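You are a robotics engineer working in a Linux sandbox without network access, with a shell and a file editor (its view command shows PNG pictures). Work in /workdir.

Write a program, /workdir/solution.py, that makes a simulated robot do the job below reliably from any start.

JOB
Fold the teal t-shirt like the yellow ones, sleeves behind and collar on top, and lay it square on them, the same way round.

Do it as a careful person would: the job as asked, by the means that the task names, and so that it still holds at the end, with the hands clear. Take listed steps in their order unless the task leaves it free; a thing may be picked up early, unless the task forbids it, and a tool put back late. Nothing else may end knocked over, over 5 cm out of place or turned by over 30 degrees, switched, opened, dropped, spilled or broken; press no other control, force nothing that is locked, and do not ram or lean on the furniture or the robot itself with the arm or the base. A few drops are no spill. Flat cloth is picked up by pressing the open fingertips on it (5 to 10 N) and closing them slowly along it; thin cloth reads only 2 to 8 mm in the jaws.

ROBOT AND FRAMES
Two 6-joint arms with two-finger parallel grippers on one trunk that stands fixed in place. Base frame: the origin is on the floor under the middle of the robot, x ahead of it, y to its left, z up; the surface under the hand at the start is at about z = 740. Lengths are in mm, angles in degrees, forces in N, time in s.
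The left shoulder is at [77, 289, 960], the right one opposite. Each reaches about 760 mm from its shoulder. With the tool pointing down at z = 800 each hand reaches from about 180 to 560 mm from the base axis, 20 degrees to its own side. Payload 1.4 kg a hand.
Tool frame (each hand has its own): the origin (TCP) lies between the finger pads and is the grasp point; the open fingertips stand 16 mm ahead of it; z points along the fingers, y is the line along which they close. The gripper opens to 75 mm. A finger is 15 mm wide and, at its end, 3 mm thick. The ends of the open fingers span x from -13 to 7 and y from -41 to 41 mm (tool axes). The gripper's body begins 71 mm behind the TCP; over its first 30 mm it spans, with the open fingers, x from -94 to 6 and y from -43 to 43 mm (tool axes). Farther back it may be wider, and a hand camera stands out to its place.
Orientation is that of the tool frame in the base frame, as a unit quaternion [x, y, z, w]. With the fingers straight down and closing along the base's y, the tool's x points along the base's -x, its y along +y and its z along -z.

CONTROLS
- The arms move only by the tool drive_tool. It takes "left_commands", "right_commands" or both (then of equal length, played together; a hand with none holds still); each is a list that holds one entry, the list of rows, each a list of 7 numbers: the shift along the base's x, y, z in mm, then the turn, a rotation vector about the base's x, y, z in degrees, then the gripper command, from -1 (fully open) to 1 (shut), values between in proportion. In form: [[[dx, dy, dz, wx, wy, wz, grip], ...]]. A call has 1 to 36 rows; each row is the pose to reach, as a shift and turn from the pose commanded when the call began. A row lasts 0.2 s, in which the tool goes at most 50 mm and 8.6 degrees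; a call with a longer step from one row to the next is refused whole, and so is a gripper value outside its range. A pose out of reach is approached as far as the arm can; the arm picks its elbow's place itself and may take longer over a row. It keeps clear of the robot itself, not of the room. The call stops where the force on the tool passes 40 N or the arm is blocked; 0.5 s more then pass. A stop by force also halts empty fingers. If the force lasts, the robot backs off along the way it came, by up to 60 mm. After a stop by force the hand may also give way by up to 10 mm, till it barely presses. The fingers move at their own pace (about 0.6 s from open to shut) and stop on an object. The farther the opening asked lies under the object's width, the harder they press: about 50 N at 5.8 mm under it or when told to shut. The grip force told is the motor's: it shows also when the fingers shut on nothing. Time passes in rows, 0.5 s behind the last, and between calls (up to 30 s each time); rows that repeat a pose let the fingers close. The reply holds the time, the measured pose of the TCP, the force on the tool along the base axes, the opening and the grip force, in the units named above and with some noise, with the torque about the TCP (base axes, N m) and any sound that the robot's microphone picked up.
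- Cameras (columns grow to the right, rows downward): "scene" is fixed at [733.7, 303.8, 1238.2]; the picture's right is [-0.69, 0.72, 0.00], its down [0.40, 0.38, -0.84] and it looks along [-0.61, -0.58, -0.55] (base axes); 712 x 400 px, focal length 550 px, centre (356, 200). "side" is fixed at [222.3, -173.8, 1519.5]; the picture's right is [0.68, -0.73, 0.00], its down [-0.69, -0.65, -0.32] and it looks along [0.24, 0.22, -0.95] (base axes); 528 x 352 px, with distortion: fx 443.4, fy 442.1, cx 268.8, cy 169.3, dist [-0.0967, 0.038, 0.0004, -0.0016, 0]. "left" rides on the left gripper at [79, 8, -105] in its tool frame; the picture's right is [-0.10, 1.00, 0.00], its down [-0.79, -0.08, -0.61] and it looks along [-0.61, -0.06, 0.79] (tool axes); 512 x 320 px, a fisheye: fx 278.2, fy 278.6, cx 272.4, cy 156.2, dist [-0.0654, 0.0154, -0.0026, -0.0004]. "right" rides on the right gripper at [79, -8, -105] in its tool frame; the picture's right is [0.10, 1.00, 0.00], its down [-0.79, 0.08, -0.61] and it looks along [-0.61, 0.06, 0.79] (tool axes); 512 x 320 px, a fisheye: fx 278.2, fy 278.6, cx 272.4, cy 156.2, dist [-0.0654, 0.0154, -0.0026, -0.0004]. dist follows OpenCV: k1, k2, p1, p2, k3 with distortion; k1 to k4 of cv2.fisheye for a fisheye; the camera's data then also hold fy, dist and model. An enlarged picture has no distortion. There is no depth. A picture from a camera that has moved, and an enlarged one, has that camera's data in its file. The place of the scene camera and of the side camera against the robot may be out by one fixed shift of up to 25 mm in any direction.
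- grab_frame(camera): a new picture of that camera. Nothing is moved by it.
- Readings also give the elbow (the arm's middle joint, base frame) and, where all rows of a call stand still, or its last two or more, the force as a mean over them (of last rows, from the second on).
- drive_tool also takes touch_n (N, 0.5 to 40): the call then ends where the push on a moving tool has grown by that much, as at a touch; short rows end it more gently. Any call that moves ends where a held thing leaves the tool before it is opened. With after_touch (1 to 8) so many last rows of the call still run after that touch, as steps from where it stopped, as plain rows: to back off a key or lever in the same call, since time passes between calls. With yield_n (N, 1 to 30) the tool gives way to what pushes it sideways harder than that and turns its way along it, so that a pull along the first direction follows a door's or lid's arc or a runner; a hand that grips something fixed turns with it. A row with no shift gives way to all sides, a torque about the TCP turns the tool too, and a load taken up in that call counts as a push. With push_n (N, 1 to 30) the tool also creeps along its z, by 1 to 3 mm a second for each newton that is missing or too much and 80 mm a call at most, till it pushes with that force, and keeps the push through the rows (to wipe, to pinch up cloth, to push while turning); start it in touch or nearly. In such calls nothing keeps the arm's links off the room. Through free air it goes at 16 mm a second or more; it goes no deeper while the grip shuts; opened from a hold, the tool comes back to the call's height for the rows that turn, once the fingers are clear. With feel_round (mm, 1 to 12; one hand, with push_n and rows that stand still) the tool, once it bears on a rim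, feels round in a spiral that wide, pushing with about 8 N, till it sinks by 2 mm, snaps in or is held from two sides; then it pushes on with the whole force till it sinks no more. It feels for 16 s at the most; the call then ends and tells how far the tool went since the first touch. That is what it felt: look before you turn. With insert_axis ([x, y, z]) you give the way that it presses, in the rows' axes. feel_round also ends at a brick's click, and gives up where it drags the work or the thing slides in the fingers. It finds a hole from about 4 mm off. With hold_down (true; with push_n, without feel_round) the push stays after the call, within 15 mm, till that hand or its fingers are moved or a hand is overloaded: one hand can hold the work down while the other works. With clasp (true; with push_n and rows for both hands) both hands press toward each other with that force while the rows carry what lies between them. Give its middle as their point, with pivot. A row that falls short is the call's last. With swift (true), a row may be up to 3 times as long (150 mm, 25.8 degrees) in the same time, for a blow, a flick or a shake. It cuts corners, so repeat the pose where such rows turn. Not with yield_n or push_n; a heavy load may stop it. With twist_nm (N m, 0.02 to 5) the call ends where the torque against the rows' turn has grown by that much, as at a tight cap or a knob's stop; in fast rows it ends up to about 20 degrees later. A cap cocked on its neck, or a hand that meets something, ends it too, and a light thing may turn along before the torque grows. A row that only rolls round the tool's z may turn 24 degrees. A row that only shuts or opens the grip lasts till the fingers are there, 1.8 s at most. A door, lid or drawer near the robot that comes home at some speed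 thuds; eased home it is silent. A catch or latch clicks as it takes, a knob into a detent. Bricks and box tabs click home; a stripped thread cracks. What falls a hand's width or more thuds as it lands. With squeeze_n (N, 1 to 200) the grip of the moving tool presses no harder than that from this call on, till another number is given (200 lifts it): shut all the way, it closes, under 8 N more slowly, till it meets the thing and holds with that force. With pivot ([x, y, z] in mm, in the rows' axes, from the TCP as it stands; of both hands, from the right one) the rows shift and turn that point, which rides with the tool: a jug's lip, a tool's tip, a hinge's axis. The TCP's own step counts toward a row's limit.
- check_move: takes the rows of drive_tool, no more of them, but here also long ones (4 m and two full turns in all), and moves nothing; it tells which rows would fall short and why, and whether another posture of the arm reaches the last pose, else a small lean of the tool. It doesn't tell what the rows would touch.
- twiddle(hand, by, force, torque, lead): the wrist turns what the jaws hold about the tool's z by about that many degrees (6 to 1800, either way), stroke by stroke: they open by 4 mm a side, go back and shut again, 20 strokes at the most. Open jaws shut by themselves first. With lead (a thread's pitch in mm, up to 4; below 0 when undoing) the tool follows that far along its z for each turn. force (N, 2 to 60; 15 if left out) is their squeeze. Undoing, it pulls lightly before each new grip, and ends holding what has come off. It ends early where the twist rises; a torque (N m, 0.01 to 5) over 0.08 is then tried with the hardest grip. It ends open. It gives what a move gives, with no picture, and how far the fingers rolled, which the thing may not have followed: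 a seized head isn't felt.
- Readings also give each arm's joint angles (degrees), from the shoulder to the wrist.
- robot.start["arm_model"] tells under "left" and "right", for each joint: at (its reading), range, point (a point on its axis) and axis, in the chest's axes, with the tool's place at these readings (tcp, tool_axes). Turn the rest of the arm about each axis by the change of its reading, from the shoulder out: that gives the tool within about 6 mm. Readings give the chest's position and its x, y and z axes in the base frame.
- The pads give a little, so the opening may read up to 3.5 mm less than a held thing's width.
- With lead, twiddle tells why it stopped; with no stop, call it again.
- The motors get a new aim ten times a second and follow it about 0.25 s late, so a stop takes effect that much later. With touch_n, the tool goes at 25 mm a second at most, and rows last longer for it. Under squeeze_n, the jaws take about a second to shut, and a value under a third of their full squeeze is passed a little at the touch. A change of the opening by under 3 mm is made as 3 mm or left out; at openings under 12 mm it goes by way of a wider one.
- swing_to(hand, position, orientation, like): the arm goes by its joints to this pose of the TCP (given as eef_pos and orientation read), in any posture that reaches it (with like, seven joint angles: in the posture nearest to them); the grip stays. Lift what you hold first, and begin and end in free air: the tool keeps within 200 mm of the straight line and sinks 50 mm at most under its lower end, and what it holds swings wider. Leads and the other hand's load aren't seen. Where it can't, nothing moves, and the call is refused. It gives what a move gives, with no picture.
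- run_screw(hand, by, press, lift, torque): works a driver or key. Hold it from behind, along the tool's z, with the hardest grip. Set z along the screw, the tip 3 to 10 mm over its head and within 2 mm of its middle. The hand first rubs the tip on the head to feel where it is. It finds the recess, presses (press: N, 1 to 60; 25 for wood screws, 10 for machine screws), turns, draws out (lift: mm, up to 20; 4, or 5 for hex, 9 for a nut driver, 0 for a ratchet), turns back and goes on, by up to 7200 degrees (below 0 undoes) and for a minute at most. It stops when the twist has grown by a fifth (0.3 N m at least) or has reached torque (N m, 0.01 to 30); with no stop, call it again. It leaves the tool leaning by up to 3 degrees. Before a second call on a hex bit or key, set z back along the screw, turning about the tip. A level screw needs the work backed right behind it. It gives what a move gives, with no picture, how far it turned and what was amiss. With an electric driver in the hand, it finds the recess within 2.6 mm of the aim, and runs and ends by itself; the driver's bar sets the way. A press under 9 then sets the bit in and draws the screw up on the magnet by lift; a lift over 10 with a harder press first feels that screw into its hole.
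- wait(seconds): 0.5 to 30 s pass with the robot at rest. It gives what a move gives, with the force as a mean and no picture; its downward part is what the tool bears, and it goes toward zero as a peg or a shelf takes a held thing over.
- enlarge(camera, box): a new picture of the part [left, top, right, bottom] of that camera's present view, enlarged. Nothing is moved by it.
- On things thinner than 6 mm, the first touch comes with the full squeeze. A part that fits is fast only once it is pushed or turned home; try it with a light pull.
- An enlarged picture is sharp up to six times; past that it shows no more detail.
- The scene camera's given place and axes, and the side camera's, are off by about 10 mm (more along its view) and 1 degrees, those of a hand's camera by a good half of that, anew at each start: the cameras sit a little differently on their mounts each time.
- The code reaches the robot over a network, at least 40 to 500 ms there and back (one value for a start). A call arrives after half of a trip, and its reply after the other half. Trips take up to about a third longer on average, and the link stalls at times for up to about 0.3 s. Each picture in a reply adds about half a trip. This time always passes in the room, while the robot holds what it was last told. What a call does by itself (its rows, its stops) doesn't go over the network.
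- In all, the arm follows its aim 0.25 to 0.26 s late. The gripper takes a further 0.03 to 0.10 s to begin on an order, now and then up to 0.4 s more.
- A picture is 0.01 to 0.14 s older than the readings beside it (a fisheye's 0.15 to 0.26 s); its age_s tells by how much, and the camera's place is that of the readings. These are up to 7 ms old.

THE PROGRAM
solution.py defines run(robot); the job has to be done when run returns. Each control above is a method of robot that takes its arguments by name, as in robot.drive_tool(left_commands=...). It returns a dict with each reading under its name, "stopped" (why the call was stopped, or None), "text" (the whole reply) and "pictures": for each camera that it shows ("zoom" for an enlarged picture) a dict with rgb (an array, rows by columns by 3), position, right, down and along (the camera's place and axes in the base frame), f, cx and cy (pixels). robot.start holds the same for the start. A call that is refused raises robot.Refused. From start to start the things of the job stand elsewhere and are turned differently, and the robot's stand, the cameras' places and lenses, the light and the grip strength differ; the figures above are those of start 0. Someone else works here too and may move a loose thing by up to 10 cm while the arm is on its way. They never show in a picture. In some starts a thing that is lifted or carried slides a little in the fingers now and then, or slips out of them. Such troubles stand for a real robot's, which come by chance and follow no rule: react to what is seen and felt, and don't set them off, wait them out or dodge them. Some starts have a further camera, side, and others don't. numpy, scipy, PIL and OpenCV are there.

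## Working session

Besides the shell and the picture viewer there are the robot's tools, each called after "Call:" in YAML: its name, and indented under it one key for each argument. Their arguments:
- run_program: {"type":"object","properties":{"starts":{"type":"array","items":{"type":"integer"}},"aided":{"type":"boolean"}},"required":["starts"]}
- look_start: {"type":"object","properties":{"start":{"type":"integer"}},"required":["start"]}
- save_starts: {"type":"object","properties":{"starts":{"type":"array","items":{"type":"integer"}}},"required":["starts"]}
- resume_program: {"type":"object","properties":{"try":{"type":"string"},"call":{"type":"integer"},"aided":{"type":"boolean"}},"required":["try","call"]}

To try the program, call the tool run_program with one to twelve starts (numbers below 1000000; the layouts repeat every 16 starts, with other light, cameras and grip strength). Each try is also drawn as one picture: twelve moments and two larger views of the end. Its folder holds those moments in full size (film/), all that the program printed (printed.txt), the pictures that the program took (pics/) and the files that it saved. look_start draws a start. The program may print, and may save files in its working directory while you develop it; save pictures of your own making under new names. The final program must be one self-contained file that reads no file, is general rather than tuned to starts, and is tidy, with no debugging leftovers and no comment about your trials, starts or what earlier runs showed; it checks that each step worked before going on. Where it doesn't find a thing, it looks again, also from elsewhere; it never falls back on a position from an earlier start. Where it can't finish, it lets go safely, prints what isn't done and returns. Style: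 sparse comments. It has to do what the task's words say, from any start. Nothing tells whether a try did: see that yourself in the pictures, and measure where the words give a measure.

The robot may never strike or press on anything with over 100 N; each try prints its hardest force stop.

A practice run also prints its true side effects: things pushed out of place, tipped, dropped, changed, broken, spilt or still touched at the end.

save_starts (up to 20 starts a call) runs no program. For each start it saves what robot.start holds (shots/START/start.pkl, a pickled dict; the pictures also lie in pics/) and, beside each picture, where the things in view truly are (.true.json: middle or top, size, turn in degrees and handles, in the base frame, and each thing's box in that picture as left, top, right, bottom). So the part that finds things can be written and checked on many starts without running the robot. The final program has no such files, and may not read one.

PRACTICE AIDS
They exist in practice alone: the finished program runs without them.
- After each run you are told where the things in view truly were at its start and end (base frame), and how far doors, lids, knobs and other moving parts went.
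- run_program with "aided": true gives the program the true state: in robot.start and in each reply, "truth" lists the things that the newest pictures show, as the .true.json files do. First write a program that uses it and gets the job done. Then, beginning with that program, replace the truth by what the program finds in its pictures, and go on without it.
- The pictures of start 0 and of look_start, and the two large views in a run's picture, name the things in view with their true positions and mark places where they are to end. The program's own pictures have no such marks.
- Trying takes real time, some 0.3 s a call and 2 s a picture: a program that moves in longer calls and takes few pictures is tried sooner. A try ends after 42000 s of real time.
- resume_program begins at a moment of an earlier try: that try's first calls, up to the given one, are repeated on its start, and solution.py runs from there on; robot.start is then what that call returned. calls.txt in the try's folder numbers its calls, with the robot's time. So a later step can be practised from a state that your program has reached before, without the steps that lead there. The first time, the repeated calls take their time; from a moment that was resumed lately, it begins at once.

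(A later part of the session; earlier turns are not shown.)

```bash
cd /workdir/runs; for i in 0 1 2 3 4 5 6 7 8 9 10 11; do echo "== $i: $(grep -E 'Not done|Error' 010_start$i/log.txt)"; done; ls 010_start8 010_start8/pics | head -30; cut -c1-260 010_start8/log.txt
```

```text
== 0: Not done: the open shirt is not seen as it should lie
== 1: Not done: an arm did not get through (it fell short)
== 2: Not done: an arm did not get through (it fell short)
== 3: Not done: an arm did not get through (it fell short)
== 4: Not done: an arm did not get through (it fell short)
== 5: Not done: an arm did not get through (it fell short)
== 6: Not done: an arm did not get through (it fell short)
== 7: Not done: an arm did not get through (it fell short)
== 8: 
== 9: Not done: the yellow pile is not seen as it should lie
== 10: Not done: an arm did not get through (stopped in row 28 (right hand): the arm was blocked; the commanded pose is now the measured one)
== 11: Not done: the pile's collar does not point away from the robot
010_start8:
calls.txt
film
film.png
log.txt
pics
printed.txt
solution.py
views.pkl

010_start8/pics:
000_left.json
000_left.png
000_right.json
000_right.png
000_scene.json
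000_scene.png
000_side.json
000_side.png
002_left.json
002_left.png
003_right.json
003_right.png
006_left.json
006_left.png
007_right.json
007_right.png
009_left.json
009_left.png
010_right.json
layout 8 {'CARRY': 150.0, 'NEAR_FOLD': 80.0, 'FAR_FOLD': 84.0}
[1] survey<run rows=6 t=2.7 real=8 | l [328, 160, 840] e=[-2, 3, 0] F=[1, 0, 2] w=75.0 | r [330, -146, 839] e=[0, -3, -1] F=[-1, 1, 3] w=75.0  
[4] survey<run rows=10 t=6.4 real=20 | l [350, 137, 835] e=[0, 0, 0] F=[5, -2, -1] w=75.0 | r [351, -124, 834] e=[1, 0, -1] F=[5, 4, -1] w=75.0  
[7] survey<run rows=15 t=11.1 real=36 | l [561, 126, 833] e=[1, 0, 3] F=[-11, 2, -1] w=75.0 | r [561, -110, 834] e=[1, 3, 4] F=[-12, -3, -1] w=75.0  
[10] survey<run rows=9 t=14.6 real=48 | l [450, 155, 832] e=[0, -1, -3] F=[7, -2, -1] w=75.0 | r [450, -142, 833] e=[0, 1, -2] F=[8, 2, -1] w=75.0  
[13] survey<run rows=5 t=17.1 real=58 | l [299, 135, 850] e=[-1, -2, 0] F=[5, -4, 0] w=75.0 | r [300, -120, 848] e=[0, 3, -1] F=[4, 3, 0] w=75.0  
[16] survey<run rows=6 t=20.0 real=69 | l [404, 187, 961] e=[4, 0, 1] F=[-7, 2, -3] w=75.0 | r [404, -173, 960] e=[4, 1, 0] F=[-7, -2, -3] w=75.0  
   SURVEY shirt hem=[292.  36.] yaw=-0.1 mid=[521.  35.] -0.1 edges=[[300, 300, 300], [300, 300, 300]] match=0.93 pile [ 423. -315.] -1.7 lower=[ 4.  7. -4.] match=0.94 [[0.1, 0.3, 0.3, 1.6, -0.2, 1.1, -0.5, -0.3, -0.4, 0.7, 0.3, 0.2, -2.4, -2.2, 4.5], [-0.3, 
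      TRUTH {"centre":[524,35,742],"top_z":748,"own_corners":[[292,202,742],[293,-131,742],[639,-217,743],[639,288,743]],"lies_open":1,"neck":[727,35,742]} pile (423.0, -310.0, -3.0) (433.0, -310.0, -5.0)
[19] hover<hover_over_shirt rows=17 t=31.3 real=108 | l [638, 147, 835] e=[7, -3, 6] F=[-8, 2, 0] w=75.0 | r [401, -82, 828] e=[0, -2, -1] F=[1, 0, 3] w=75.0  
      hover shirt hem=[292.  38.] yaw=-0.4 mid=[521.  36.] -0.4 edges=[[300, 300, 300], [300, 300, 300]] match=0.44
[22] find<find_shirt rows=18 t=36.7 real=127 | l [486, 159, 955] e=[0, -1, -5] F=[10, -4, 3] w=75.0 | r [487, -90, 958] e=[0, 0, -2] F=[-2, 0, -3] w=75.0  
   FOUND the shirt shirt hem=[293.  36.] yaw=-0.0 mid=[522.  36.] -0.0 edges=[[300, 300, 300], [300, 300, 300]] match=0.97
      TRUTH {"centre":[524,35,742],"top_z":748,"own_corners":[[292,202,742],[293,-131,742],[639,-217,743],[639,288,743]],"lies_open":1,"neck":[727,35,742]} pile (423.0, -310.0, -3.0) (433.0, -310.0, -5.0)
[25] hover<hover_over_shirt rows=18 t=41.9 real=146 | l [632, 150, 833] e=[0, -1, 4] F=[-7, 1, 0] w=75.0 | r [400, -79, 826] e=[-2, 0, -3] F=[7, 4, -1] w=75.0  
      hover shirt hem=[296.  36.] yaw=-0.6 mid=[525.  34.] -0.6 edges=[[300, 300, 300], [300, 300, 300]] match=0.93
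[28] press<slide rows=7 t=44.9 real=208 | l [632, 150, 747] e=[0, -1, 10] F=[-1, 0, 4] w=75.0 | r [400, -78, 746] e=[-2, 1, 9] F=[-1, 0, 6] w=75.0  
[29] slide<bring_shirt rows=28 t=51.7 real=504 | l [366, 176, 826] e=[4, -1, 4] F=[-1, 2, -3] w=75.0 | r [604, -42, 830] e=[6, 4, 8] F=[7, 3, -1] w=75.0  
[30] find<find_shirt rows=20 t=56.5 real=517 | l [445, 255, 960] e=[1, 0, 0] F=[0, -1, -2] w=75.0 | r [445, -117, 958] e=[0, -2, -2] F=[6, 3, 2] w=75.0  
   FOUND the open shirt shirt hem=[ 451. -153.] yaw=76.2 mid=[506.  69.] 76.2 edges=[[300, 300, 300], [300, 300, 300]] match=0.70
      TRUTH {"centre":[502,80,743],"top_z":764,"own_corners":[[303,-116,742],[633,-157,742],[765,118,742],[278,245,742]],"lies_open":1,"neck":[545,269,742]} pile (423.0, -310.0, -3.0) (433.0, -310.0, -5.0)
[33] hover<hover_over_shirt rows=19 t=62.7 real=536 | l [418, 204, 827] e=[-2, 0, -2] F=[8, -1, -1] w=75.0 | r [588, -73, 831] e=[-1, 1, 2] F=[-12, -4, 0] w=75.0  
      hover shirt hem=[ 454. -156.] yaw=77.5 mid=[504.  68.] 77.5 edges=[[300, 300, 300], [300, 300, 300]] match=0.89
[36] press<slide rows=7 t=65.8 real=570 | l [418, 203, 742] e=[-2, 0, 5] F=[-2, 0, 7] w=75.0 | r [592, -72, 750] e=[3, 2, 13] F=[0, 0, 5] w=75.0  
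[37] slide<bring_shirt rows=7 t=68.1 real=635 | l [375, 176, 823] e=[11, -4, 1] F=[0, 1, -1] w=75.0 | r [602, -47, 824] e=[7, 2, 2] F=[1, 0, -2] w=75.0  
[38] find<find_shirt rows=20 t=73.1 real=655 | l [446, 254, 958] e=[1, -1, -2] F=[-1, -1, -4] w=75.0 | r [447, -117, 957] e=[2, -3, -3] F=[10, 4, 3] w=75.0  
   FOUND the open shirt shirt hem=[ 495. -154.] yaw=91.3 mid=[489.  74.] 91.3 edges=[[300, 300, 300], [300, 300, 300]] match=0.80
      TRUTH {"centre":[483,83,743],"top_z":759,"own_corners":[[335,-156,742],[664,-124,742],[729,195,742],[228,188,733]],"lies_open":1,"neck":[475,279,742]} pile (423.0, -310.0, -3.0) (433.0, -310.0, -5.0)
[41] hover<hover_over_shirt rows=7 t=76.1 real=667 | l [405, 247, 830] e=[-1, 1, 1] F=[0, 1, 2] w=48.0 | r [414, -127, 830] e=[0, -1, 1] F=[1, -2, 2] w=48.0  
      hover shirt hem=[ 497. -156.] yaw=91.6 mid=[491.  73.] 91.6 edges=[[300, 300, 300], [300, 300, 300]] match=0.68
[44] press<pinch rows=6 t=78.9 real=699 | l [405, 246, 743] e=[0, 1, 4] F=[0, 0, 6] w=48.0 | r [412, -128, 746] e=[-2, -2, 7] F=[-2, -1, 7] w=48.0  
[45] pinch<fold_near_side rows=6 t=81.1 real=777 | l [408, 247, 743] e=[3, 1, 5] F=[-1, 0, 8] w=4.0 | r [415, -127, 746] e=[1, -1, 8] F=[-1, -1, 8] w=4.0  
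[46] fold<fold_near_side rows=20 t=85.9 real=908 | l [293, 254, 751] e=[-2, 3, -1] F=[2, 1, 6] w=4.0 | r [295, -129, 753] e=[0, -2, 1] F=[0, 0, 4] w=4.0  
[47] let_go<fold rows=6 t=87.9 real=957 | l [289, 238, 855] e=[14, -12, 9] F=[0, 3, -3] w=24.9 | r [284, -116, 851] e=[9, 12, 4] F=[0, -1, -1] w=24.9  
[48] find<find_shirt rows=7 t=90.1 real=962 | l [344, 258, 959] e=[4, -2, -1] F=[-7, 1, -4] w=75.0 | r [345, -109, 960] e=[5, 1, 0] F=[-7, -4, -3] w=75.0  
   FOUND the shirt with one side folded shirt hem=[ 371. -147.] yaw=93.6 mid=[357.  81.] 93.6 edges=[[92, 79, 63], [300, 300, 300]] match=0.99
      TRUTH {"centre":[393,89,745],"top_z":758,"own_corners":[[339,-151,742],[536,-130,743],[598,222,742],[386,184,741]],"lies_open":0.76,"neck":[345,287,742]} pile (423.0, -310.0, -3.0) (433.0, -310.0, -5.0)
[51] hover<hover_over_shirt rows=6 t=93.0 real=971 | l [428, 260, 829] e=[-2, 0, 0] F=[-5, 1, 0] w=48.0 | r [451, -111, 830] e=[-1, 1, 1] F=[-7, -3, -1] w=48.4  
      hover shirt hem=[ 372. -145.] yaw=93.3 mid=[359.  83.] 93.3 edges=[[102, 83, 65], [300, 300, 300]] match=0.90
[54] press<pinch rows=6 t=95.8 real=1004 | l [427, 260, 743] e=[-2, 0, 4] F=[-3, 0, 6] w=48.0 | r [449, -112, 747] e=[-3, 0, 8] F=[-2, -2, 6] w=48.4  
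[55] pinch<fold_far_side rows=6 t=97.9 real=1078 | l [417, 256, 744] e=[12, -2, 5] F=[7, 1, 1] w=4.2 | r [442, -109, 747] e=[13, 5, 8] F=[7, 2, 2] w=3.3  
[56] fold<fold_far_side rows=21 t=103.0 real=1235 | l [430, 260, 751] e=[3, -2, -1] F=[-7, 0, 2] w=4.2 | r [454, -112, 754] e=[3, 4, 2] F=[-8, -4, 1] w=3.3  
[57] let_go<fold rows=6 t=105.0 real=1283 | l [443, 259, 850] e=[10, -4, -2] F=[0, 0, -1] w=25.1 | r [463, -111, 851] e=[7, 4, 0] F=[-1, 1, -3] w=25.3  
[58] find<find_shirt rows=6 t=107.0 real=1288 | l [326, 266, 963] e=[2, 0, 3] F=[4, 0, 2] w=75.0 | r [325, -104, 963] e=[0, -1, 3] F=[4, 3, 1] w=75.0  
   FOUND the shirt with both sides folded shirt hem=[ 393. -151.] yaw=93.4 mid=[381.  78.] 92.5 edges=[[85, 84, 73], [84, 85, 84]] match=0.92
      TRUTH {"centre":[372,90,749],"top_z":770,"own_corners":[[360,-149,742],[400,-130,742],[345,214,755],[316,176,763]],"lies_open":0.47,"neck":[367,287,742]} pile (423.0, -310.0, -3.0) (433.0, -310.0, -5.0)
[61] hover<hover_over_shirt rows=21 t=112.9 real=1307 | l [341, 188, 831] e=[0, 1, -1] F=[1, 2, 3] w=75.0 | r [429, -70, 833] e=[1, 1, 1] F=[-8, -5, 0] w=75.0  
      hover shirt hem=[ 390. -154.] yaw=93.0 mid=[379.  75.] 92.5 edges=[[85, 87, 77], [84, 86, 84]] match=0.99
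[64] press<slide rows=6 t=115.8 real=1354 | l [340, 184, 747] e=[-1, -3, 7] F=[-1, 2, 10] w=74.8 | r [427, -71, 747] e=[-1, -1, 7] F=[-2, 0, 6] w=75.0  
[65] slide<bring_shirt rows=28 t=122.4 real=1580 | l [592, 167, 823] e=[6, -4, -2] F=[-1, 0, -2] w=75.0 | r [328, 112, 825] e=[5, 7, 0] F=[1, -1, -1] w=75.0  
[66] find<find_shirt rows=13 t=125.8 real=1587 | l [442, 262, 960] e=[2, -2, 0] F=[6, -2, 2] w=75.0 | r [438, 14, 956] e=[-2, 2, -4] F=[6, 6, 2] w=75.0  
   FOUND the narrowed shirt shirt hem=[254. 132.] yaw=2.2 mid=[483. 137.] 0.2 edges=[[87, 76, 68], [74, 95, 84]] match=0.81
      TRUTH {"centre":[483,137,748],"top_z":768,"own_corners":[[249,157,742],[271,127,742],[601,162,754],[565,187,760]],"lies_open":0.46,"neck":[676,141,743]} pile (423.0, -310.0, -3.0) (433.0, -310.0, -5.0)
[69] park_left<fetch_pile rows=4 t=128.2 real=1594 | l [324, 302, 952] e=[-6, 2, 2] F=[1, 0, 2] w=75.0  
[70] find<find_pile rows=13 t=131.7 real=1599 | r [455, -346, 960] e=[2, 0, 0] F=[-9, 0, -3] w=75.0  
   FOUND the yellow pile pile [ 422. -311.] -2.4 lower=[ 4.  6. -4.] match=1.00
      TRUTH {"centre":[483,137,748],"top_z":768,"own_corners":[[249,157,742],[271,127,742],[601,162,754],[565,187,760]],"lies_open":0.46,"neck":[676,141,743]} pile (423.0, -310.0, -3.0) (433.0, -310.0, -5.0)
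[72] hover<push rows=14 t=136.2 real=1609 | r [467, -438, 875] e=[-2, 0, 0] F=[-3, 1, 1] w=53.9  
      hover pile [ 422. -309.] -1.8 lower=[ 4.  6. -4.] match=1.00
[74] push<steer_pile rows=6 t=138.4 real=1614 | r [467, -438, 754] e=[-2, 0, 2] F=[1, 0, 3] w=53.9  
[75] push<steer_pile rows=13 t=141.8 real=1624 | r [499, -332, 756] e=[4, -1, 4] F=[-9, 2, 1] w=53.9  
[76] push<steer_pile rows=5 t=143.6 real=1628 | r [501, -333, 878] e=[6, -2, -4] F=[0, 0, -3] w=53.9  
[77] find<find_pile rows=11 t=146.6 real=1633 | r [444, -265, 959] e=[1, 0, -1] F=[8, 1, 2] w=73.0  
   FOUND the yellow pile pile [ 417. -238.] 25.4 lower=[ 4.  6. -4.] match=1.00
      TRUTH {"centre":[483,137,748],"top_z":768,"own_corners":[[249,157,742],[271,127,742],[601,162,754],[565,187,760]],"lies_open":0.46,"neck":[676,141,743]} pile (417.0, -235.0, 25.0) (425.0, -232.0, 21.0)
[79] hover<push rows=11 t=150.0 real=1640 | r [469, -354, 876] e=[1, -2, 1] F=[-5, 2, 0] w=73.0  
      hover pile [ 414. -235.] 25.1 lower=[ 4.  6. -4.] match=1.00
[81] push<steer_pile rows=6 t=152.4 real=1646 | r [466, -352, 753] e=[-1, 0, 1] F=[0, -1, 2] w=73.0  
[82] push<steer_pile rows=13 t=155.8 real=1655 | r [410, -222, 752] e=[4, -1, 0] F=[-6, 0, 1] w=73.0  
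[83] push<steer_pile rows=4 t=157.4 real=1658 | r [417, -223, 882] e=[11, -2, 0] F=[-1, 0, -2] w=73.0  
[84] find<find_pile rows=10 t=160.2 real=1663 | r [390, -146, 962] e=[1, 0, 2] F=[-8, -4, -4] w=73.0  
   FOUND the yellow pile pile [ 357. -114.] 29.1 lower=[ 4.  6. -4.] match=1.00
      TRUTH {"centre":[483,137,748],"top_z":768,"own_corners":[[249,157,742],[271,127,742],[601,162,754],[565,187,760]],"lies_open":0.46,"neck":[676,141,743]} pile (360.0, -112.0, 28.0) (367.0, -111.0, 27.0)
[86] hover<hover_over_shirt rows=14 t=164.2 real=1671 | l [465, 201, 833] e=[1, 2, 0] F=[-7, 1, -1] w=66.0 | r [463, 76, 836] e=[-1, 1, 3] F=[-10, -8, -2] w=64.0  
      hover shirt hem=[242. 129.] yaw=2.1 mid=[470. 137.] 0.0 edges=[[94, 72, 71], [69, 91, 76]] match=0.60
[89] find<find_shirt rows=6 t=167.0 real=1678 | l [453, 258, 961] e=[5, -4, 1] F=[-8, 3, -3] w=75.0 | r [450, 15, 956] e=[2, 3, -4] F=[-3, -4, -4] w=75.0  
   FOUND the shirt shirt hem=[250. 131.] yaw=3.5 mid=[479. 139.] 0.7 edges=[[89, 74, 65], [73, 96, 90]] match=0.81
      TRUTH {"centre":[483,137,748],"top_z":768,"own_corners":[[249,157,742],[271,127,742],[601,162,754],[565,187,760]],"lies_open":0.46,"neck":[676,141,743]} pile (360.0, -112.0, 28.0) (367.0, -111.0, 27.0)
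[92] hover<hover_over_shirt rows=7 t=170.0 real=1686 | l [456, 203, 830] e=[-3, 2, -3] F=[2, -1, 2] w=64.9 | r [459, 75, 830] e=[-1, -2, -3] F=[-8, -6, -1] w=64.9  
      hover shirt hem=[246. 129.] yaw=2.6 mid=[474. 138.] 0.3 edges=[[93, 73, 72], [69, 93, 81]] match=0.61
[95] press<pinch rows=6 t=172.8 real=1711 | l [458, 201, 747] e=[-1, 0, 4] F=[0, -1, 5] w=64.9 | r [459, 79, 753] e=[-2, 2, 10] F=[-3, -1, 5] w=64.9  
[96] pinch<lay_on_pile rows=6 t=174.8 real=1763 | l [466, 198, 748] e=[4, -3, 5] F=[-7, 0, 3] w=7.7 | r [466, 84, 755] e=[2, 7, 12] F=[-10, -7, 4] w=7.3  
[97] carry<lay_on_pile rows=19 t=179.4 real=1877 | l [533, 50, 900] e=[0, -9, 0] F=[-6, 6, -2] w=7.0 | r [598, -58, 894] e=[2, -3, -6] F=[8, 3, -1] w=6.8  
      scene pic 98
      TRUTH {"centre":[574,10,815],"top_z":912,"own_corners":[[512,14,742],[550,-23,742],[570,29,748],[584,58,790]],"lies_open":0.18,"neck":[639,54,753]} pile (360.0, -112.0, 28.0) (367.0, -111.0, 27.0)
[99] carry<lay_on_pile rows=19 t=184.4 real=2014 | l [257, -95, 809] e=[3, 2, 3] F=[0, 6, 1] w=7.0 | r [319, -207, 807] e=[1, 4, 1] F=[0, 2, 2] w=6.8  
      scene pic 100
      TRUTH {"centre":[364,-117,796],"top_z":826,"own_corners":[[429,-45,786],[444,-114,790],[427,-64,786],[378,-73,805]],"lies_open":0.27,"neck":[471,-70,779]} pile (360.0, -112.0, 28.0) (367.0, -111.0, 27.0)
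[101] let_go<lay_on_pile rows=9 t=187.5 real=2066 | l [233, -95, 899] e=[0, -5, 0] F=[1, 1, -3] w=35.0 | r [326, -231, 897] e=[14, 1, -2] F=[-4, -1, -1] w=35.0  
[102] find<check_stack rows=9 t=190.2 real=2070 | l [323, 10, 962] e=[1, -1, 2] F=[-6, 7, -5] w=75.0 | r [323, -239, 959] e=[0, 0, -1] F=[-4, -3, -3] w=74.8  
   FOUND the stack pile [ 370. -118.] 25.4 lower=[8. 6. 1.] match=0.79
      TRUTH {"centre":[364,-118,794],"top_z":821,"own_corners":[[429,-45,786],[444,-113,790],[427,-64,785],[379,-73,806]],"lies_open":0.29,"neck":[471,-70,779]} pile (360.0, -112.0, 28.0) (367.0, -111.0, 27.0)
      scene pic 105
      TRUTH {"centre":[364,-118,794],"top_z":821,"own_corners":[[429,-45,786],[444,-113,790],[427,-64,785],[379,-73,806]],"lies_open":0.29,"neck":[471,-70,779]} pile (360.0, -112.0, 28.0) (367.0, -111.0, 27.0)
[106] park_left<return_pile rows=7 t=193.6 real=2078 | l [330, 301, 952] e=[0, 1, 2] F=[4, 1, 3] w=75.0  
[107] hover<push rows=7 t=195.8 real=2082 | r [313, -5, 873] e=[-1, 2, -2] F=[-4, -7, -2] w=74.8  
      hover pile [ 372. -112.] 26.9 lower=[18.  9.  7.] match=1.00
[109] push<steer_pile rows=6 t=198.2 real=2087 | r [311, -6, 753] e=[-3, 1, 1] F=[0, 1, 2] w=74.8  
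[110] push<steer_pile rows=13 t=201.6 real=2129 | r [358, -93, 753] e=[2, 3, 1] F=[-4, -4, 1] w=74.8  
[111] push<steer_pile rows=4 t=203.2 real=2133 | r [363, -89, 881] e=[7, 7, -1] F=[0, 0, -1] w=74.8  
[112] find<find_pile rows=17 t=207.4 real=2140 | r [438, -229, 961] e=[0, 0, 1] F=[-9, -2, -4] w=74.8  
   FOUND the yellow pile pile [ 410. -215.] 19.9 lower=[16. 25.  5.] match=0.82
      TRUTH {"centre":[401,-214,794],"top_z":821,"own_corners":[[473,-148,786],[482,-217,791],[470,-166,785],[420,-171,806]],"lies_open":0.29,"neck":[513,-175,779]} pile (398.0, -208.0, 23.0) (407.0, -206.0, 22.0)
[114] hover<push rows=17 t=212.1 real=2148 | r [415, -80, 874] e=[-1, 0, -1] F=[2, 1, 2] w=54.8  
      hover pile [ 415. -210.] 20.3 lower=[ 6. 15.  8.] match=1.00
[116] push<steer_pile rows=6 t=214.5 real=2165 | r [413, -81, 753] e=[-2, -1, 1] F=[0, 0, 2] w=54.8  
[117] push<steer_pile rows=13 t=217.9 real=2217 | r [483, -187, 753] e=[3, 4, 1] F=[-8, -4, 1] w=54.8  
[118] push<steer_pile rows=5 t=219.7 real=2220 | r [486, -186, 880] e=[6, 4, -2] F=[0, 0, -2] w=54.8  
[119] find<find_pile rows=13 t=223.1 real=2226 | r [453, -334, 958] e=[0, -1, -2] F=[4, -1, -1] w=74.8  
   FOUND the yellow pile pile [ 406. -320.] -16.4 lower=[17. 40.  5.] match=0.91
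      TRUTH {"centre":[401,-304,794],"top_z":821,"own_corners":[[498,-295,786],[464,-355,791],[485,-307,785],[443,-280,806]],"lies_open":0.29,"neck":[513,-340,779]} pile (402.0, -297.0, -14.0) (411.0, -302.0, -16.0)
      TRUTH {"centre":[401,-304,794],"top_z":821,"own_corners":[[498,-295,786],[464,-355,791],[485,-307,785],[443,-280,806]],"lies_open":0.29,"neck":[513,-340,779]} pile (402.0, -297.0, -14.0) (411.0, -302.0, -16.0)
```

View /workdir/runs/010_start8/film.png

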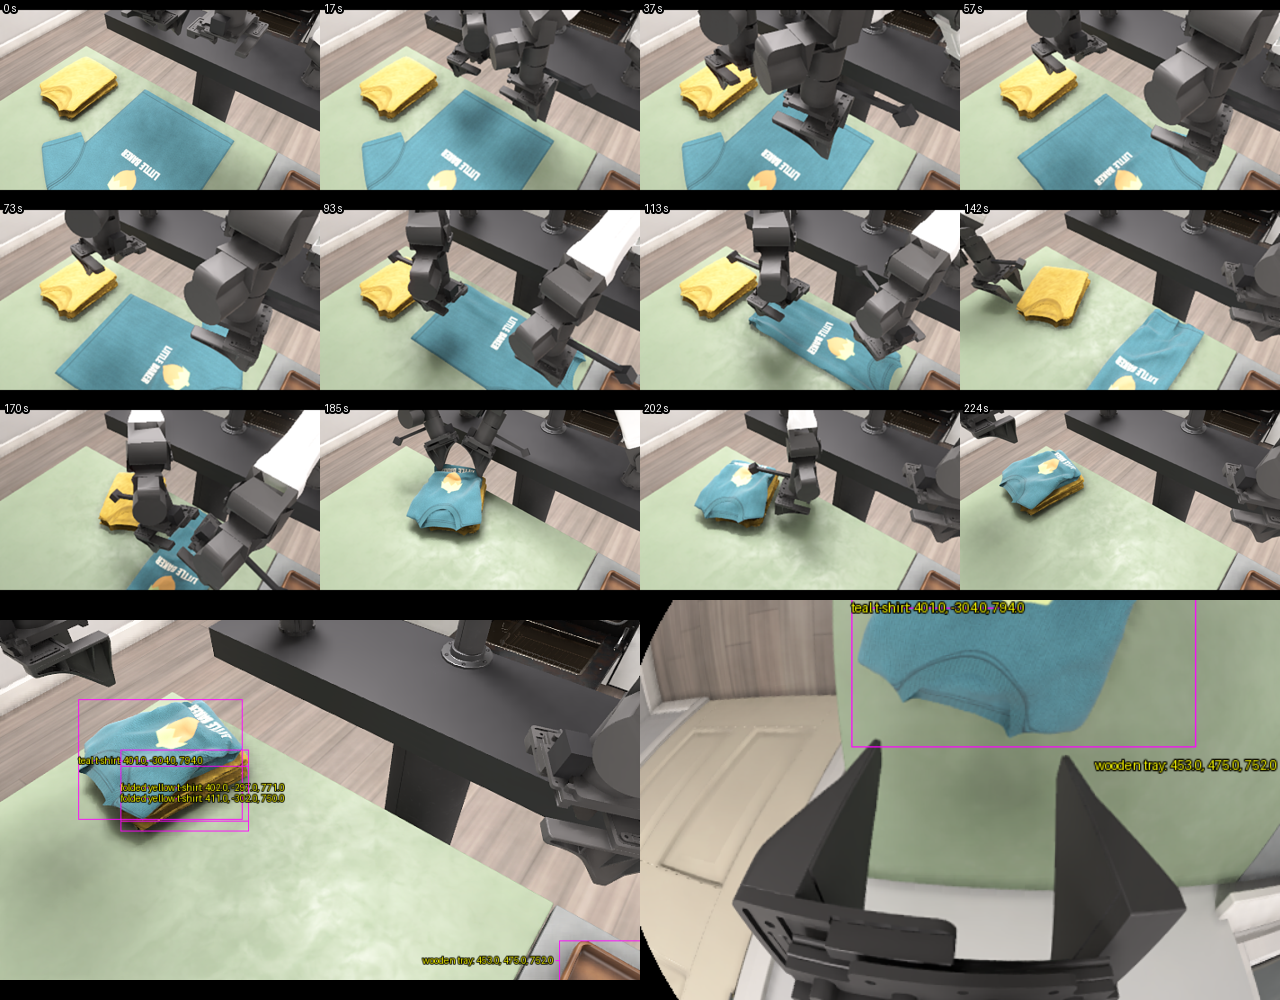

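```bash
cd /workdir/runs; for i in 1 2 3 4 5 6 7; do echo "== $i"; grep -B5 -A1 'Not done' 010_start$i/log.txt | cut -c1-700; done
```

```text
== 1
      TRUTH {"centre":[386,26,747],"top_z":767,"own_corners":[[345,-200,742],[427,-203,741],[329,139,746],[430,135,741]],"lies_open":0.54,"neck":[393,224,742]} pile (423.0, -389.0, 0.0) (433.0, -386.0, -3.0)
[49] hover<hover_over_shirt rows=20 t=94.3 real=1234 | l [354, 126, 831] e=[-1, 0, -1] F=[1, 1, 1] w=74.8 | r [435, -131, 834] e=[0, 1, 2] F=[-8, -3, 0] w=74.8  
      hover shirt hem=[ 394. -217.] yaw=89.5 mid=[390.  12.] 90.8 edges=[[94, 107, 105], [94, 91, 87]] match=0.94
[52] press<slide rows=6 t=97.5 real=1277 | l [353, 123, 749] e=[-1, -3, 9] F=[0, 2, 8] w=74.8 | r [436, -133, 747] e=[1, 0, 7] F=[-2, 0, 6] w=74.8  
[53] slide<bring_shirt rows=28 t=103.8 real=1487 | l [565, 169, 759] e=[-6, -2, -66] F=[11, -4, -2] w=74.8 | r [310, 105, 753] e=[1, 0, -72] F=[-2, -4, -2] w=74.8  
Not done: an arm did not get through (it fell short)
[54] let_go<run rows=6 t=105.5 real=1523 | l [561, 176, 802] e=[1, 3, -57] F=[-1, 0, -3] w=74.8 | r [311, 107, 769] e=[1, 2, -84] F=[0, -1, -2] w=74.8  
== 2
      TRUTH {"centre":[392,134,748],"top_z":765,"own_corners":[[370,-96,742],[431,-92,742],[349,254,745],[419,236,741]],"lies_open":0.51,"neck":[383,329,742]} pile (411.0, -293.0, 6.0) (423.0, -285.0, 3.0)
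[47] hover<hover_over_shirt rows=20 t=82.8 real=1152 | l [360, 235, 831] e=[2, 0, -1] F=[1, 1, 2] w=74.5 | r [439, -22, 835] e=[2, 2, 3] F=[-10, -7, 0] w=75.0  
      hover shirt hem=[ 389. -108.] yaw=90.6 mid=[393. 121.] 90.8 edges=[[81, 87, 87], [97, 97, 99]] match=0.94
[50] press<slide rows=6 t=85.3 real=1194 | l [358, 232, 749] e=[-1, -3, 9] F=[-2, 2, 10] w=74.2 | r [438, -22, 748] e=[1, 2, 8] F=[1, 2, 4] w=74.9  
[51] slide<bring_shirt rows=29 t=91.2 real=1401 | l [593, 171, 750] e=[7, -1, -75] F=[0, 0, 2] w=74.5 | r [328, 96, 751] e=[4, -8, -74] F=[-7, -10, 4] w=75.0  
Not done: an arm did not get through (it fell short)
[52] let_go<run rows=6 t=92.3 real=1438 | l [602, 168, 759] e=[19, -9, -89] F=[8, -1, 3] w=74.4 | r [327, 97, 751] e=[0, 1, -99] F=[-7, -9, 3] w=75.0  
== 3
      TRUTH {"centre":[390,23,747],"top_z":764,"own_corners":[[369,-211,742],[427,-204,742],[332,137,745],[426,120,743]],"lies_open":0.52,"neck":[387,221,742]} pile (341.0, -395.0, 4.0) (353.0, -388.0, 2.0)
[47] hover<hover_over_shirt rows=20 t=78.8 real=1134 | l [359, 121, 832] e=[-1, 1, 0] F=[0, 3, 2] w=74.9 | r [439, -138, 833] e=[1, 1, 1] F=[-8, -4, 0] w=74.9  
      hover shirt hem=[ 395. -221.] yaw=91.2 mid=[392.   8.] 91.2 edges=[[88, 92, 91], [91, 93, 95]] match=0.95
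[50] press<slide rows=6 t=81.2 real=1173 | l [358, 119, 748] e=[-2, -2, 8] F=[-2, 2, 8] w=74.9 | r [440, -138, 747] e=[2, 0, 7] F=[0, 0, 6] w=74.9  
[51] slide<bring_shirt rows=28 t=87.4 real=1384 | l [570, 167, 788] e=[-1, -4, -37] F=[2, -1, -1] w=74.9 | r [309, 104, 766] e=[0, -1, -59] F=[1, -1, -2] w=74.9  
Not done: an arm did not get through (it fell short)
[52] let_go<run rows=6 t=88.8 real=1391 | l [567, 174, 834] e=[3, 2, -53] F=[0, -1, -2] w=74.9 | r [315, 112, 802] e=[6, 8, -64] F=[-1, -1, -3] w=74.9  
== 4
      TRUTH {"centre":[382,41,749],"top_z":771,"own_corners":[[369,-190,742],[409,-183,742],[381,155,759],[361,126,755]],"lies_open":0.48,"neck":[388,238,742]} pile (332.0, -368.0, 5.0) (344.0, -361.0, 3.0)
[49] hover<hover_over_shirt rows=20 t=97.1 real=1236 | l [349, 140, 831] e=[-2, 1, -1] F=[2, 0, 3] w=74.9 | r [434, -119, 833] e=[2, 0, 1] F=[-7, -2, 0] w=74.9  
      hover shirt hem=[ 390. -203.] yaw=90.3 mid=[388.  26.] 91.3 edges=[[81, 86, 87], [89, 84, 80]] match=0.88
[52] press<slide rows=6 t=100.6 real=1288 | l [349, 134, 750] e=[-2, -5, 10] F=[-3, 3, 11] w=74.6 | r [434, -120, 747] e=[2, -1, 7] F=[1, 2, 6] w=74.9  
[53] slide<bring_shirt rows=28 t=107.3 real=1532 | l [567, 170, 794] e=[-4, -1, -31] F=[11, -4, 0] w=74.9 | r [310, 106, 770] e=[1, 1, -55] F=[4, 3, -4] w=74.9  the left forearm leant on something, up to 5 N
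Not done: an arm did not get through (it fell short)
[54] let_go<run rows=6 t=109.2 real=1537 | l [569, 179, 869] e=[6, 6, -24] F=[2, 0, -1] w=74.9 | r [313, 110, 824] e=[3, 4, -46] F=[-1, -1, -4] w=74.9  the left forearm leant on something, up to 7 N
== 5
      TRUTH {"centre":[389,131,748],"top_z":764,"own_corners":[[384,-101,742],[410,-93,742],[336,255,745],[441,234,741]],"lies_open":0.47,"neck":[394,327,742]} pile (523.0, -301.0, 2.0) (533.0, -297.0, -1.0)
[67] hover<hover_over_shirt rows=20 t=109.2 real=1309 | l [361, 228, 831] e=[-1, -1, -1] F=[0, 1, 2] w=74.9 | r [430, -33, 836] e=[-1, 1, 4] F=[-8, -7, -1] w=74.9  
      hover shirt hem=[ 377. -114.] yaw=88.9 mid=[389. 115.] 89.2 edges=[[73, 76, 77], [93, 89, 92]] match=0.87
[70] press<slide rows=6 t=111.8 real=1350 | l [360, 226, 748] e=[-2, -2, 8] F=[-2, 1, 9] w=74.9 | r [430, -33, 747] e=[-1, 0, 7] F=[-4, -3, 5] w=74.9  
[71] slide<bring_shirt rows=28 t=118.1 real=1539 | l [589, 173, 791] e=[3, 1, -34] F=[11, -2, 0] w=74.9 | r [325, 106, 769] e=[1, 2, -56] F=[2, 2, -3] w=74.9  
Not done: an arm did not get through (it fell short)
[72] let_go<run rows=6 t=120.1 real=1547 | l [591, 174, 919] e=[11, -4, 30] F=[-2, 0, 1] w=74.9 | r [331, 117, 889] e=[7, 11, 19] F=[0, 0, -2] w=74.9  
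== 6
      TRUTH {"centre":[379,27,749],"top_z":772,"own_corners":[[370,-202,742],[426,-198,742],[362,138,757],[327,111,766]],"lies_open":0.48,"neck":[377,223,742]} pile (352.0, -383.0, -5.0) (362.0, -385.0, -7.0)
[49] hover<hover_over_shirt rows=20 t=79.9 real=1155 | l [350, 123, 832] e=[0, 0, 0] F=[0, 0, 3] w=75.0 | r [434, -135, 834] e=[1, -1, 2] F=[-8, -3, 0] w=74.6  
      hover shirt hem=[ 385. -213.] yaw=91.1 mid=[385.  16.] 92.4 edges=[[77, 81, 83], [98, 83, 85]] match=0.81
[52] press<slide rows=6 t=82.2 real=1196 | l [348, 121, 747] e=[-1, -3, 7] F=[-1, 0, 9] w=74.9 | r [433, -135, 746] e=[1, -1, 6] F=[-2, 0, 5] w=74.6  
[53] slide<bring_shirt rows=28 t=88.2 real=1417 | l [570, 175, 757] e=[-1, 3, -68] F=[9, -2, -2] w=75.0 | r [312, 103, 750] e=[4, -1, -75] F=[-6, -9, 1] w=74.6  the left forearm leant on something, up to 6 N
Not done: an arm did not get through (it fell short)
[54] let_go<run rows=6 t=89.7 real=1456 | l [580, 176, 821] e=[14, -2, -35] F=[0, 0, -1] w=75.0 | r [309, 102, 767] e=[-3, -1, -83] F=[-1, -1, -5] w=74.6  the left forearm leant on something, up to 4 N
== 7
      TRUTH {"centre":[382,139,748],"top_z":770,"own_corners":[[374,-90,742],[396,-89,742],[374,257,756],[352,240,753]],"lies_open":0.47,"neck":[391,333,742]} pile (306.0, -248.0, -3.0) (316.0, -248.0, -5.0)
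[59] hover<hover_over_shirt rows=20 t=105.2 real=1276 | l [353, 241, 832] e=[0, 0, 0] F=[0, 0, 2] w=75.0 | r [426, -18, 836] e=[0, 1, 4] F=[-11, -8, -1] w=74.8  
      hover shirt hem=[ 383. -107.] yaw=89.2 mid=[384. 122.] 89.3 edges=[[86, 81, 91], [80, 83, 83]] match=0.76
[62] press<slide rows=6 t=108.4 real=1318 | l [352, 237, 749] e=[-1, -5, 9] F=[-2, 1, 11] w=74.8 | r [424, -19, 749] e=[-1, 1, 9] F=[-2, -1, 5] w=74.8  
[63] slide<bring_shirt rows=28 t=114.6 real=1522 | l [571, 173, 760] e=[0, 1, -65] F=[13, -4, -1] w=75.0 | r [310, 105, 757] e=[1, 1, -68] F=[0, -1, -2] w=74.8  
Not done: an arm did not get through (it fell short)
[64] let_go<run rows=6 t=116.5 real=1553 | l [561, 175, 834] e=[-5, -1, -26] F=[-1, 0, -2] w=75.0 | r [316, 111, 814] e=[6, 6, -43] F=[0, -1, -3] w=74.8  
```

```bash
cd /workdir/runs; tail -8 010_start2/calls.txt | cut -c1-600; echo; tail -8 010_start6/calls.txt | cut -c1-600; cat 010_start2/printed.txt | head; grep -n "leant" 010_start*/log.txt | cut -c1-60,150-300
```

```text
47 82.8 s drive_tool
48 83.0 s grab_frame
49 83.3 s grab_frame
50 85.3 s drive_tool
51 91.2 s drive_tool
52 92.3 s drive_tool
53 92.5 s grab_frame
54 92.8 s grab_frame

49 79.9 s drive_tool
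50 80.0 s grab_frame
51 80.2 s grab_frame
52 82.2 s drive_tool
53 88.2 s drive_tool
54 89.7 s drive_tool
55 89.8 s grab_frame
56 90.0 s grab_frame
010_start4/log.txt:41:[53] slide<bring_shirt rows=28 t=107.3=[1, 1, -55] F=[4, 3, -4] w=74.9  the left forearm leant on something, up to 5 N
010_start4/log.txt:43:[54] let_go<run rows=6 t=109.2 real=15] F=[-1, -1, -4] w=74.9  the left forearm leant on something, up to 7 N
010_start6/log.txt:41:[53] slide<bring_shirt rows=28 t=88.2 4, -1, -75] F=[-6, -9, 1] w=74.6  the left forearm leant on something, up to 6 N
010_start6/log.txt:43:[54] let_go<run rows=6 t=89.7 real=145-83] F=[-1, -1, -5] w=74.6  the left forearm leant on something, up to 4 N
```

View /workdir/runs/010_start2/film.png

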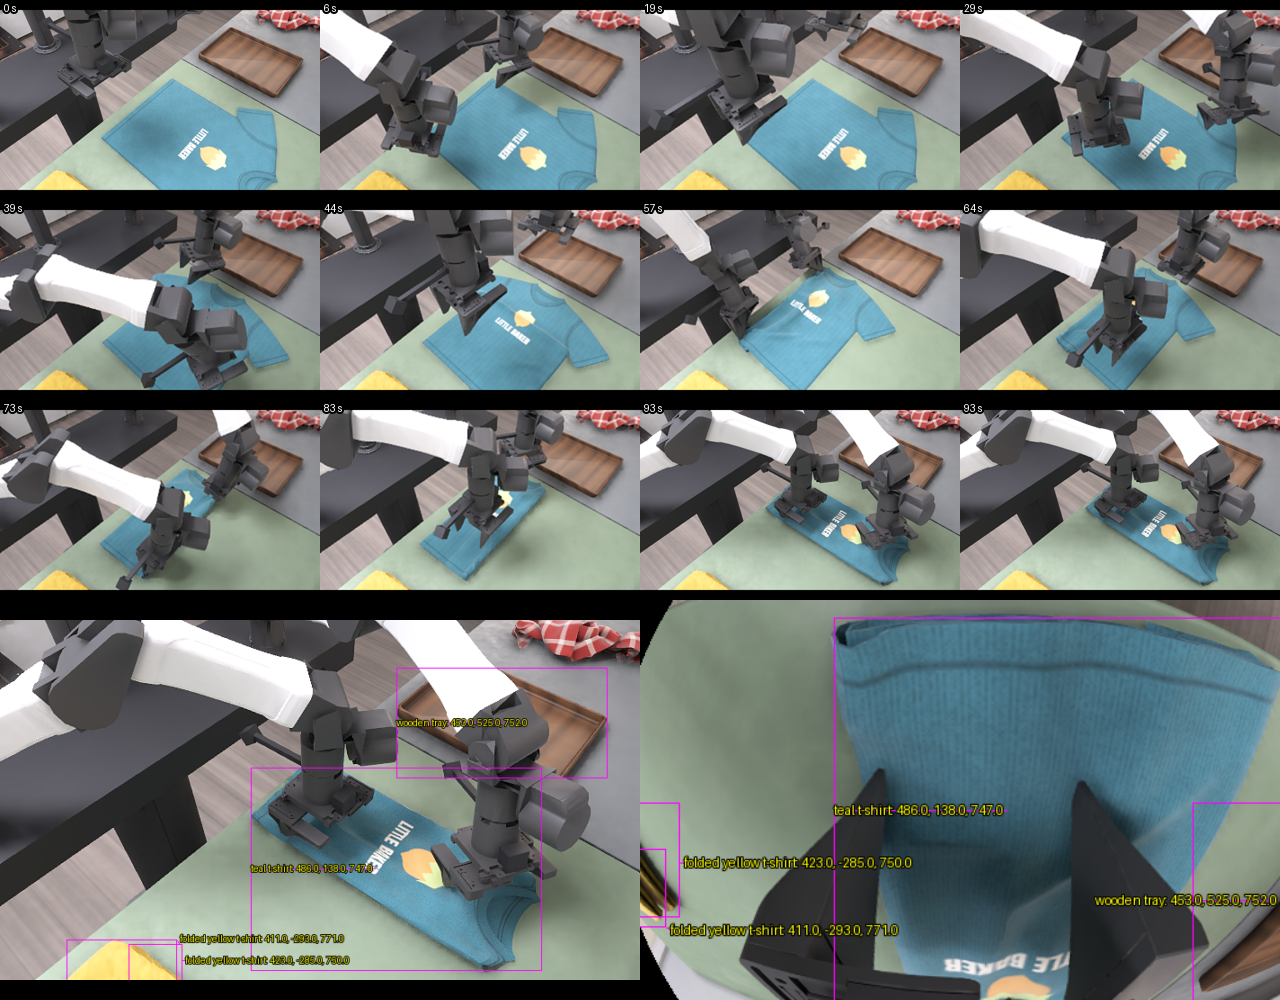

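```bash
cd /workdir/runs; for i in 0 9 10 11; do echo "== $i"; tail -n +8 010_start$i/log.txt | cut -c1-420; done
```

```text
== 0
   SURVEY shirt hem=[240. -66.] yaw=0.0 mid=[469. -66.] 0.0 edges=[[300, 300, 300], [300, 300, 300]] match=0.84 pile [ 393. -445.] 5.3 lower=[ 4.  4. -3.] match=0.89 [[0.5, 1.2, 1.6, -8.4, 0.5, -0.1, -0.1, 0.4, -2.0, 0.8, 0.1, 0.1, -1.0, -1.2, -7.2], [0.4, 0.5, 0.2, -2.4, 2.5, 5.1, 0.1, -0.4, -0.0, -0.0, -0.4, -0.3, -0.6, -1.8, -1.3]]
      TRUTH {"centre":[474,-65,742],"top_z":748,"own_corners":[[243,102,742],[243,-231,742],[589,-317,743],[589,187,743]],"lies_open":1,"neck":[677,-65,742]} pile (394.0, -444.0, 5.0) (407.0, -436.0, 2.0)
[19] hover<hover_over_shirt rows=17 t=27.4 real=94 | l [574, 50, 824] e=[-5, 1, -5] F=[0, -1, 0] w=74.9 | r [349, -180, 830] e=[0, 0, 1] F=[4, 2, 1] w=74.9  
      hover shirt hem=[239. -66.] yaw=-0.0 mid=[468. -66.] -0.0 edges=[[300, 300, 300], [300, 300, 300]] match=0.41
[22] find<find_shirt rows=18 t=32.3 real=109 | l [430, 62, 950] e=[-4, 2, -10] F=[-2, 2, -3] w=74.9 | r [434, -192, 961] e=[0, -1, 1] F=[-8, -3, -4] w=74.9  
   FOUND the shirt shirt hem=[243. -65.] yaw=-0.3 mid=[472. -67.] -0.3 edges=[[300, 300, 300], [300, 300, 300]] match=0.93
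      TRUTH {"centre":[474,-65,742],"top_z":748,"own_corners":[[243,102,742],[243,-231,742],[589,-317,743],[589,187,743]],"lies_open":1,"neck":[677,-65,742]} pile (394.0, -444.0, 5.0) (407.0, -436.0, 2.0)
[25] hover<hover_over_shirt rows=18 t=37.0 real=124 | l [585, 48, 837] e=[2, 0, 8] F=[-7, 2, 1] w=74.9 | r [350, -181, 828] e=[-2, 0, -1] F=[6, 3, -1] w=74.9  
      hover shirt hem=[245. -65.] yaw=-1.0 mid=[474. -69.] -1.0 edges=[[300, 300, 300], [300, 300, 300]] match=0.87
[28] press<slide rows=7 t=39.5 real=173 | l [584, 48, 745] e=[1, 0, 8] F=[-2, 0, 3] w=74.9 | r [349, -181, 744] e=[-3, 0, 7] F=[-2, 0, 9] w=74.9  
[29] slide<bring_shirt rows=28 t=46.0 real=487 | l [353, 68, 825] e=[6, -8, 3] F=[0, 1, -1] w=74.9 | r [591, -146, 827] e=[8, 1, 5] F=[1, 1, 0] w=74.9  
[30] find<find_shirt rows=20 t=50.8 real=501 | l [431, 152, 959] e=[1, -2, -1] F=[0, -1, -3] w=74.9 | r [431, -217, 959] e=[1, -2, -1] F=[8, 3, 2] w=74.9  
[33] find<find_shirt rows=7 t=54.1 real=513 | l [395, 152, 989] e=[0, -2, -1] F=[7, -3, 4] w=74.9 | r [395, -215, 990] e=[0, 1, 0] F=[7, 2, 2] w=74.9  
[36] find<find_shirt rows=8 t=57.6 real=526 | l [416, 153, 1002] e=[1, -1, 2] F=[-7, 2, -4] w=74.9 | r [415, -214, 1000] e=[0, 2, 0] F=[2, 1, -1] w=74.9  
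Not done: the open shirt is not seen as it should lie
[39] let_go<run rows=7 t=61.1 real=538 | l [408, 158, 1108] e=[1, 0, 9] F=[4, -2, 5] w=74.9 | r [407, -216, 1108] e=[-2, 1, 9] F=[3, 1, 5] w=74.9  
      TRUTH {"centre":[482,-20,743],"top_z":765,"own_corners":[[264,-185,742],[586,-270,742],[745,-17,742],[277,164,742]],"lies_open":0.99,"neck":[545,159,742]} pile (394.0, -444.0, 5.0) (407.0, -436.0, 2.0)
== 9
[19] find<find_pile rows=13 t=33.5 real=115 | r [443, -286, 961] e=[1, 1, 1] F=[-7, 0, -3] w=75.0  
[21] find<find_pile rows=10 t=37.3 real=128 | r [413, -346, 960] e=[0, 1, 0] F=[7, 1, 3] w=75.0  
[23] find<find_pile rows=15 t=42.1 real=144 | r [414, -199, 960] e=[1, -2, 0] F=[8, 1, 3] w=75.0  
Not done: the yellow pile is not seen as it should lie
[25] let_go<run rows=6 t=45.1 real=155 | l [407, 149, 1065] e=[8, -4, 4] F=[-3, 1, -1] w=75.0 | r [411, -196, 1068] e=[-2, 1, 8] F=[2, 2, 6] w=75.0  
      TRUTH {"centre":[474,-65,742],"top_z":748,"own_corners":[[243,102,742],[243,-231,742],[589,-317,743],[589,187,743]],"lies_open":1,"neck":[677,-65,742]} pile (359.0, -445.0, -1.0) (369.0, -443.0, -3.0)
== 10
   SURVEY shirt hem=[191.  84.] yaw=0.2 mid=[420.  85.] 0.2 edges=[[300, 300, 300], [300, 300, 300]] match=0.93 pile [ 322. -285.] 1.4 lower=[ 7.  5. -3.] match=0.99 [[0.1, -0.0, 0.6, 1.0, 0.6, -2.4, 0.6, 0.6, 0.6, -0.2, -0.2, 0.0, 2.6, -3.9, -2.6], [0.5, 0.9, 0.0, 9.0, -2.4, -0.8, -0.6, -0.6, -2.3, -0.4, 0.2, 0.1, -2.0, -4.1, -4.8]]
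      TRUTH {"centre":[424,85,742],"top_z":748,"own_corners":[[193,252,742],[193,-81,742],[539,-167,743],[539,337,743]],"lies_open":1,"neck":[627,85,742]} pile (322.0, -283.0, 0.0) (332.0, -280.0, -2.0)
[19] hover<hover_over_shirt rows=17 t=33.4 real=109 | l [531, 199, 830] e=[2, -2, 1] F=[-12, 2, -1] w=75.0 | r [300, -34, 824] e=[-1, -3, -5] F=[5, 3, -1] w=75.0  
      hover shirt hem=[192.  88.] yaw=0.0 mid=[421.  88.] 0.0 edges=[[300, 300, 300], [300, 300, 300]] match=0.97
[22] press<slide rows=6 t=36.6 real=156 | l [532, 199, 744] e=[3, -2, 7] F=[3, -2, 5] w=75.0 | r [300, -31, 743] e=[-1, -1, 6] F=[-2, -2, 7] w=74.9  
[23] slide<bring_shirt rows=28 t=43.8 real=527 | l [350, 230, 824] e=[3, 3, 2] F=[-1, 0, 0] w=75.0 | r [568, -6, 795] e=[-16, -10, -27] F=[-4, -3, -3] w=75.0 stopped in row 28 (right hand): the arm was blocked; the commanded pose is now the measured one stops so far: 1 stopped in row 28 (right hand): the arm was blocked; the commanded pose is now the measured one
Not done: an arm did not get through (stopped in row 28 (right hand): the arm was blocked; the commanded pose is now the measured one)
[24] let_go<run rows=6 t=46.3 real=533 | l [367, 228, 922] e=[17, -1, -2] F=[2, 0, 2] w=75.0 | r [557, -14, 887] e=[-4, 3, -6] F=[-1, 0, -1] w=75.0 stopped in row 6 (right hand): the force on the tool passed its limit at 40 N (the readings are from after the stop); the commanded pose is now the measured one stops so far: 2, the hardest at 40 N stopped in row 6 (right hand): the force on the tool passed its limit at 4
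      TRUTH {"centre":[434,98,742],"top_z":752,"own_corners":[[227,-91,742],[554,-151,742],[702,145,742],[216,266,741]],"lies_open":1,"neck":[479,293,742]} pile (322.0, -283.0, 0.0) (332.0, -280.0, -2.0)
== 11
[19] find<find_pile rows=13 t=27.9 real=98 | r [397, -375, 961] e=[1, -2, 1] F=[-6, 1, -3] w=75.0  
   FOUND the yellow pile pile [ 351. -430.] 174.6 lower=[ -18. -200.   16.] match=0.84
      TRUTH {"centre":[474,-65,742],"top_z":748,"own_corners":[[243,102,742],[243,-231,742],[589,-317,743],[589,187,743]],"lies_open":1,"neck":[677,-65,742]} pile (359.0, -427.0, -5.0) (369.0, -429.0, -7.0)
Not done: the pile's collar does not point away from the robot
[21] let_go<run rows=6 t=30.2 real=106 | l [400, 148, 1060] e=[2, 1, 1] F=[-3, 3, -3] w=75.0 | r [399, -375, 1069] e=[3, -2, 9] F=[3, 0, 6] w=75.0  
      TRUTH {"centre":[474,-65,742],"top_z":748,"own_corners":[[243,102,742],[243,-231,742],[589,-317,743],[589,187,743]],"lies_open":1,"neck":[677,-65,742]} pile (359.0, -427.0, -5.0) (369.0, -429.0, -7.0)
```

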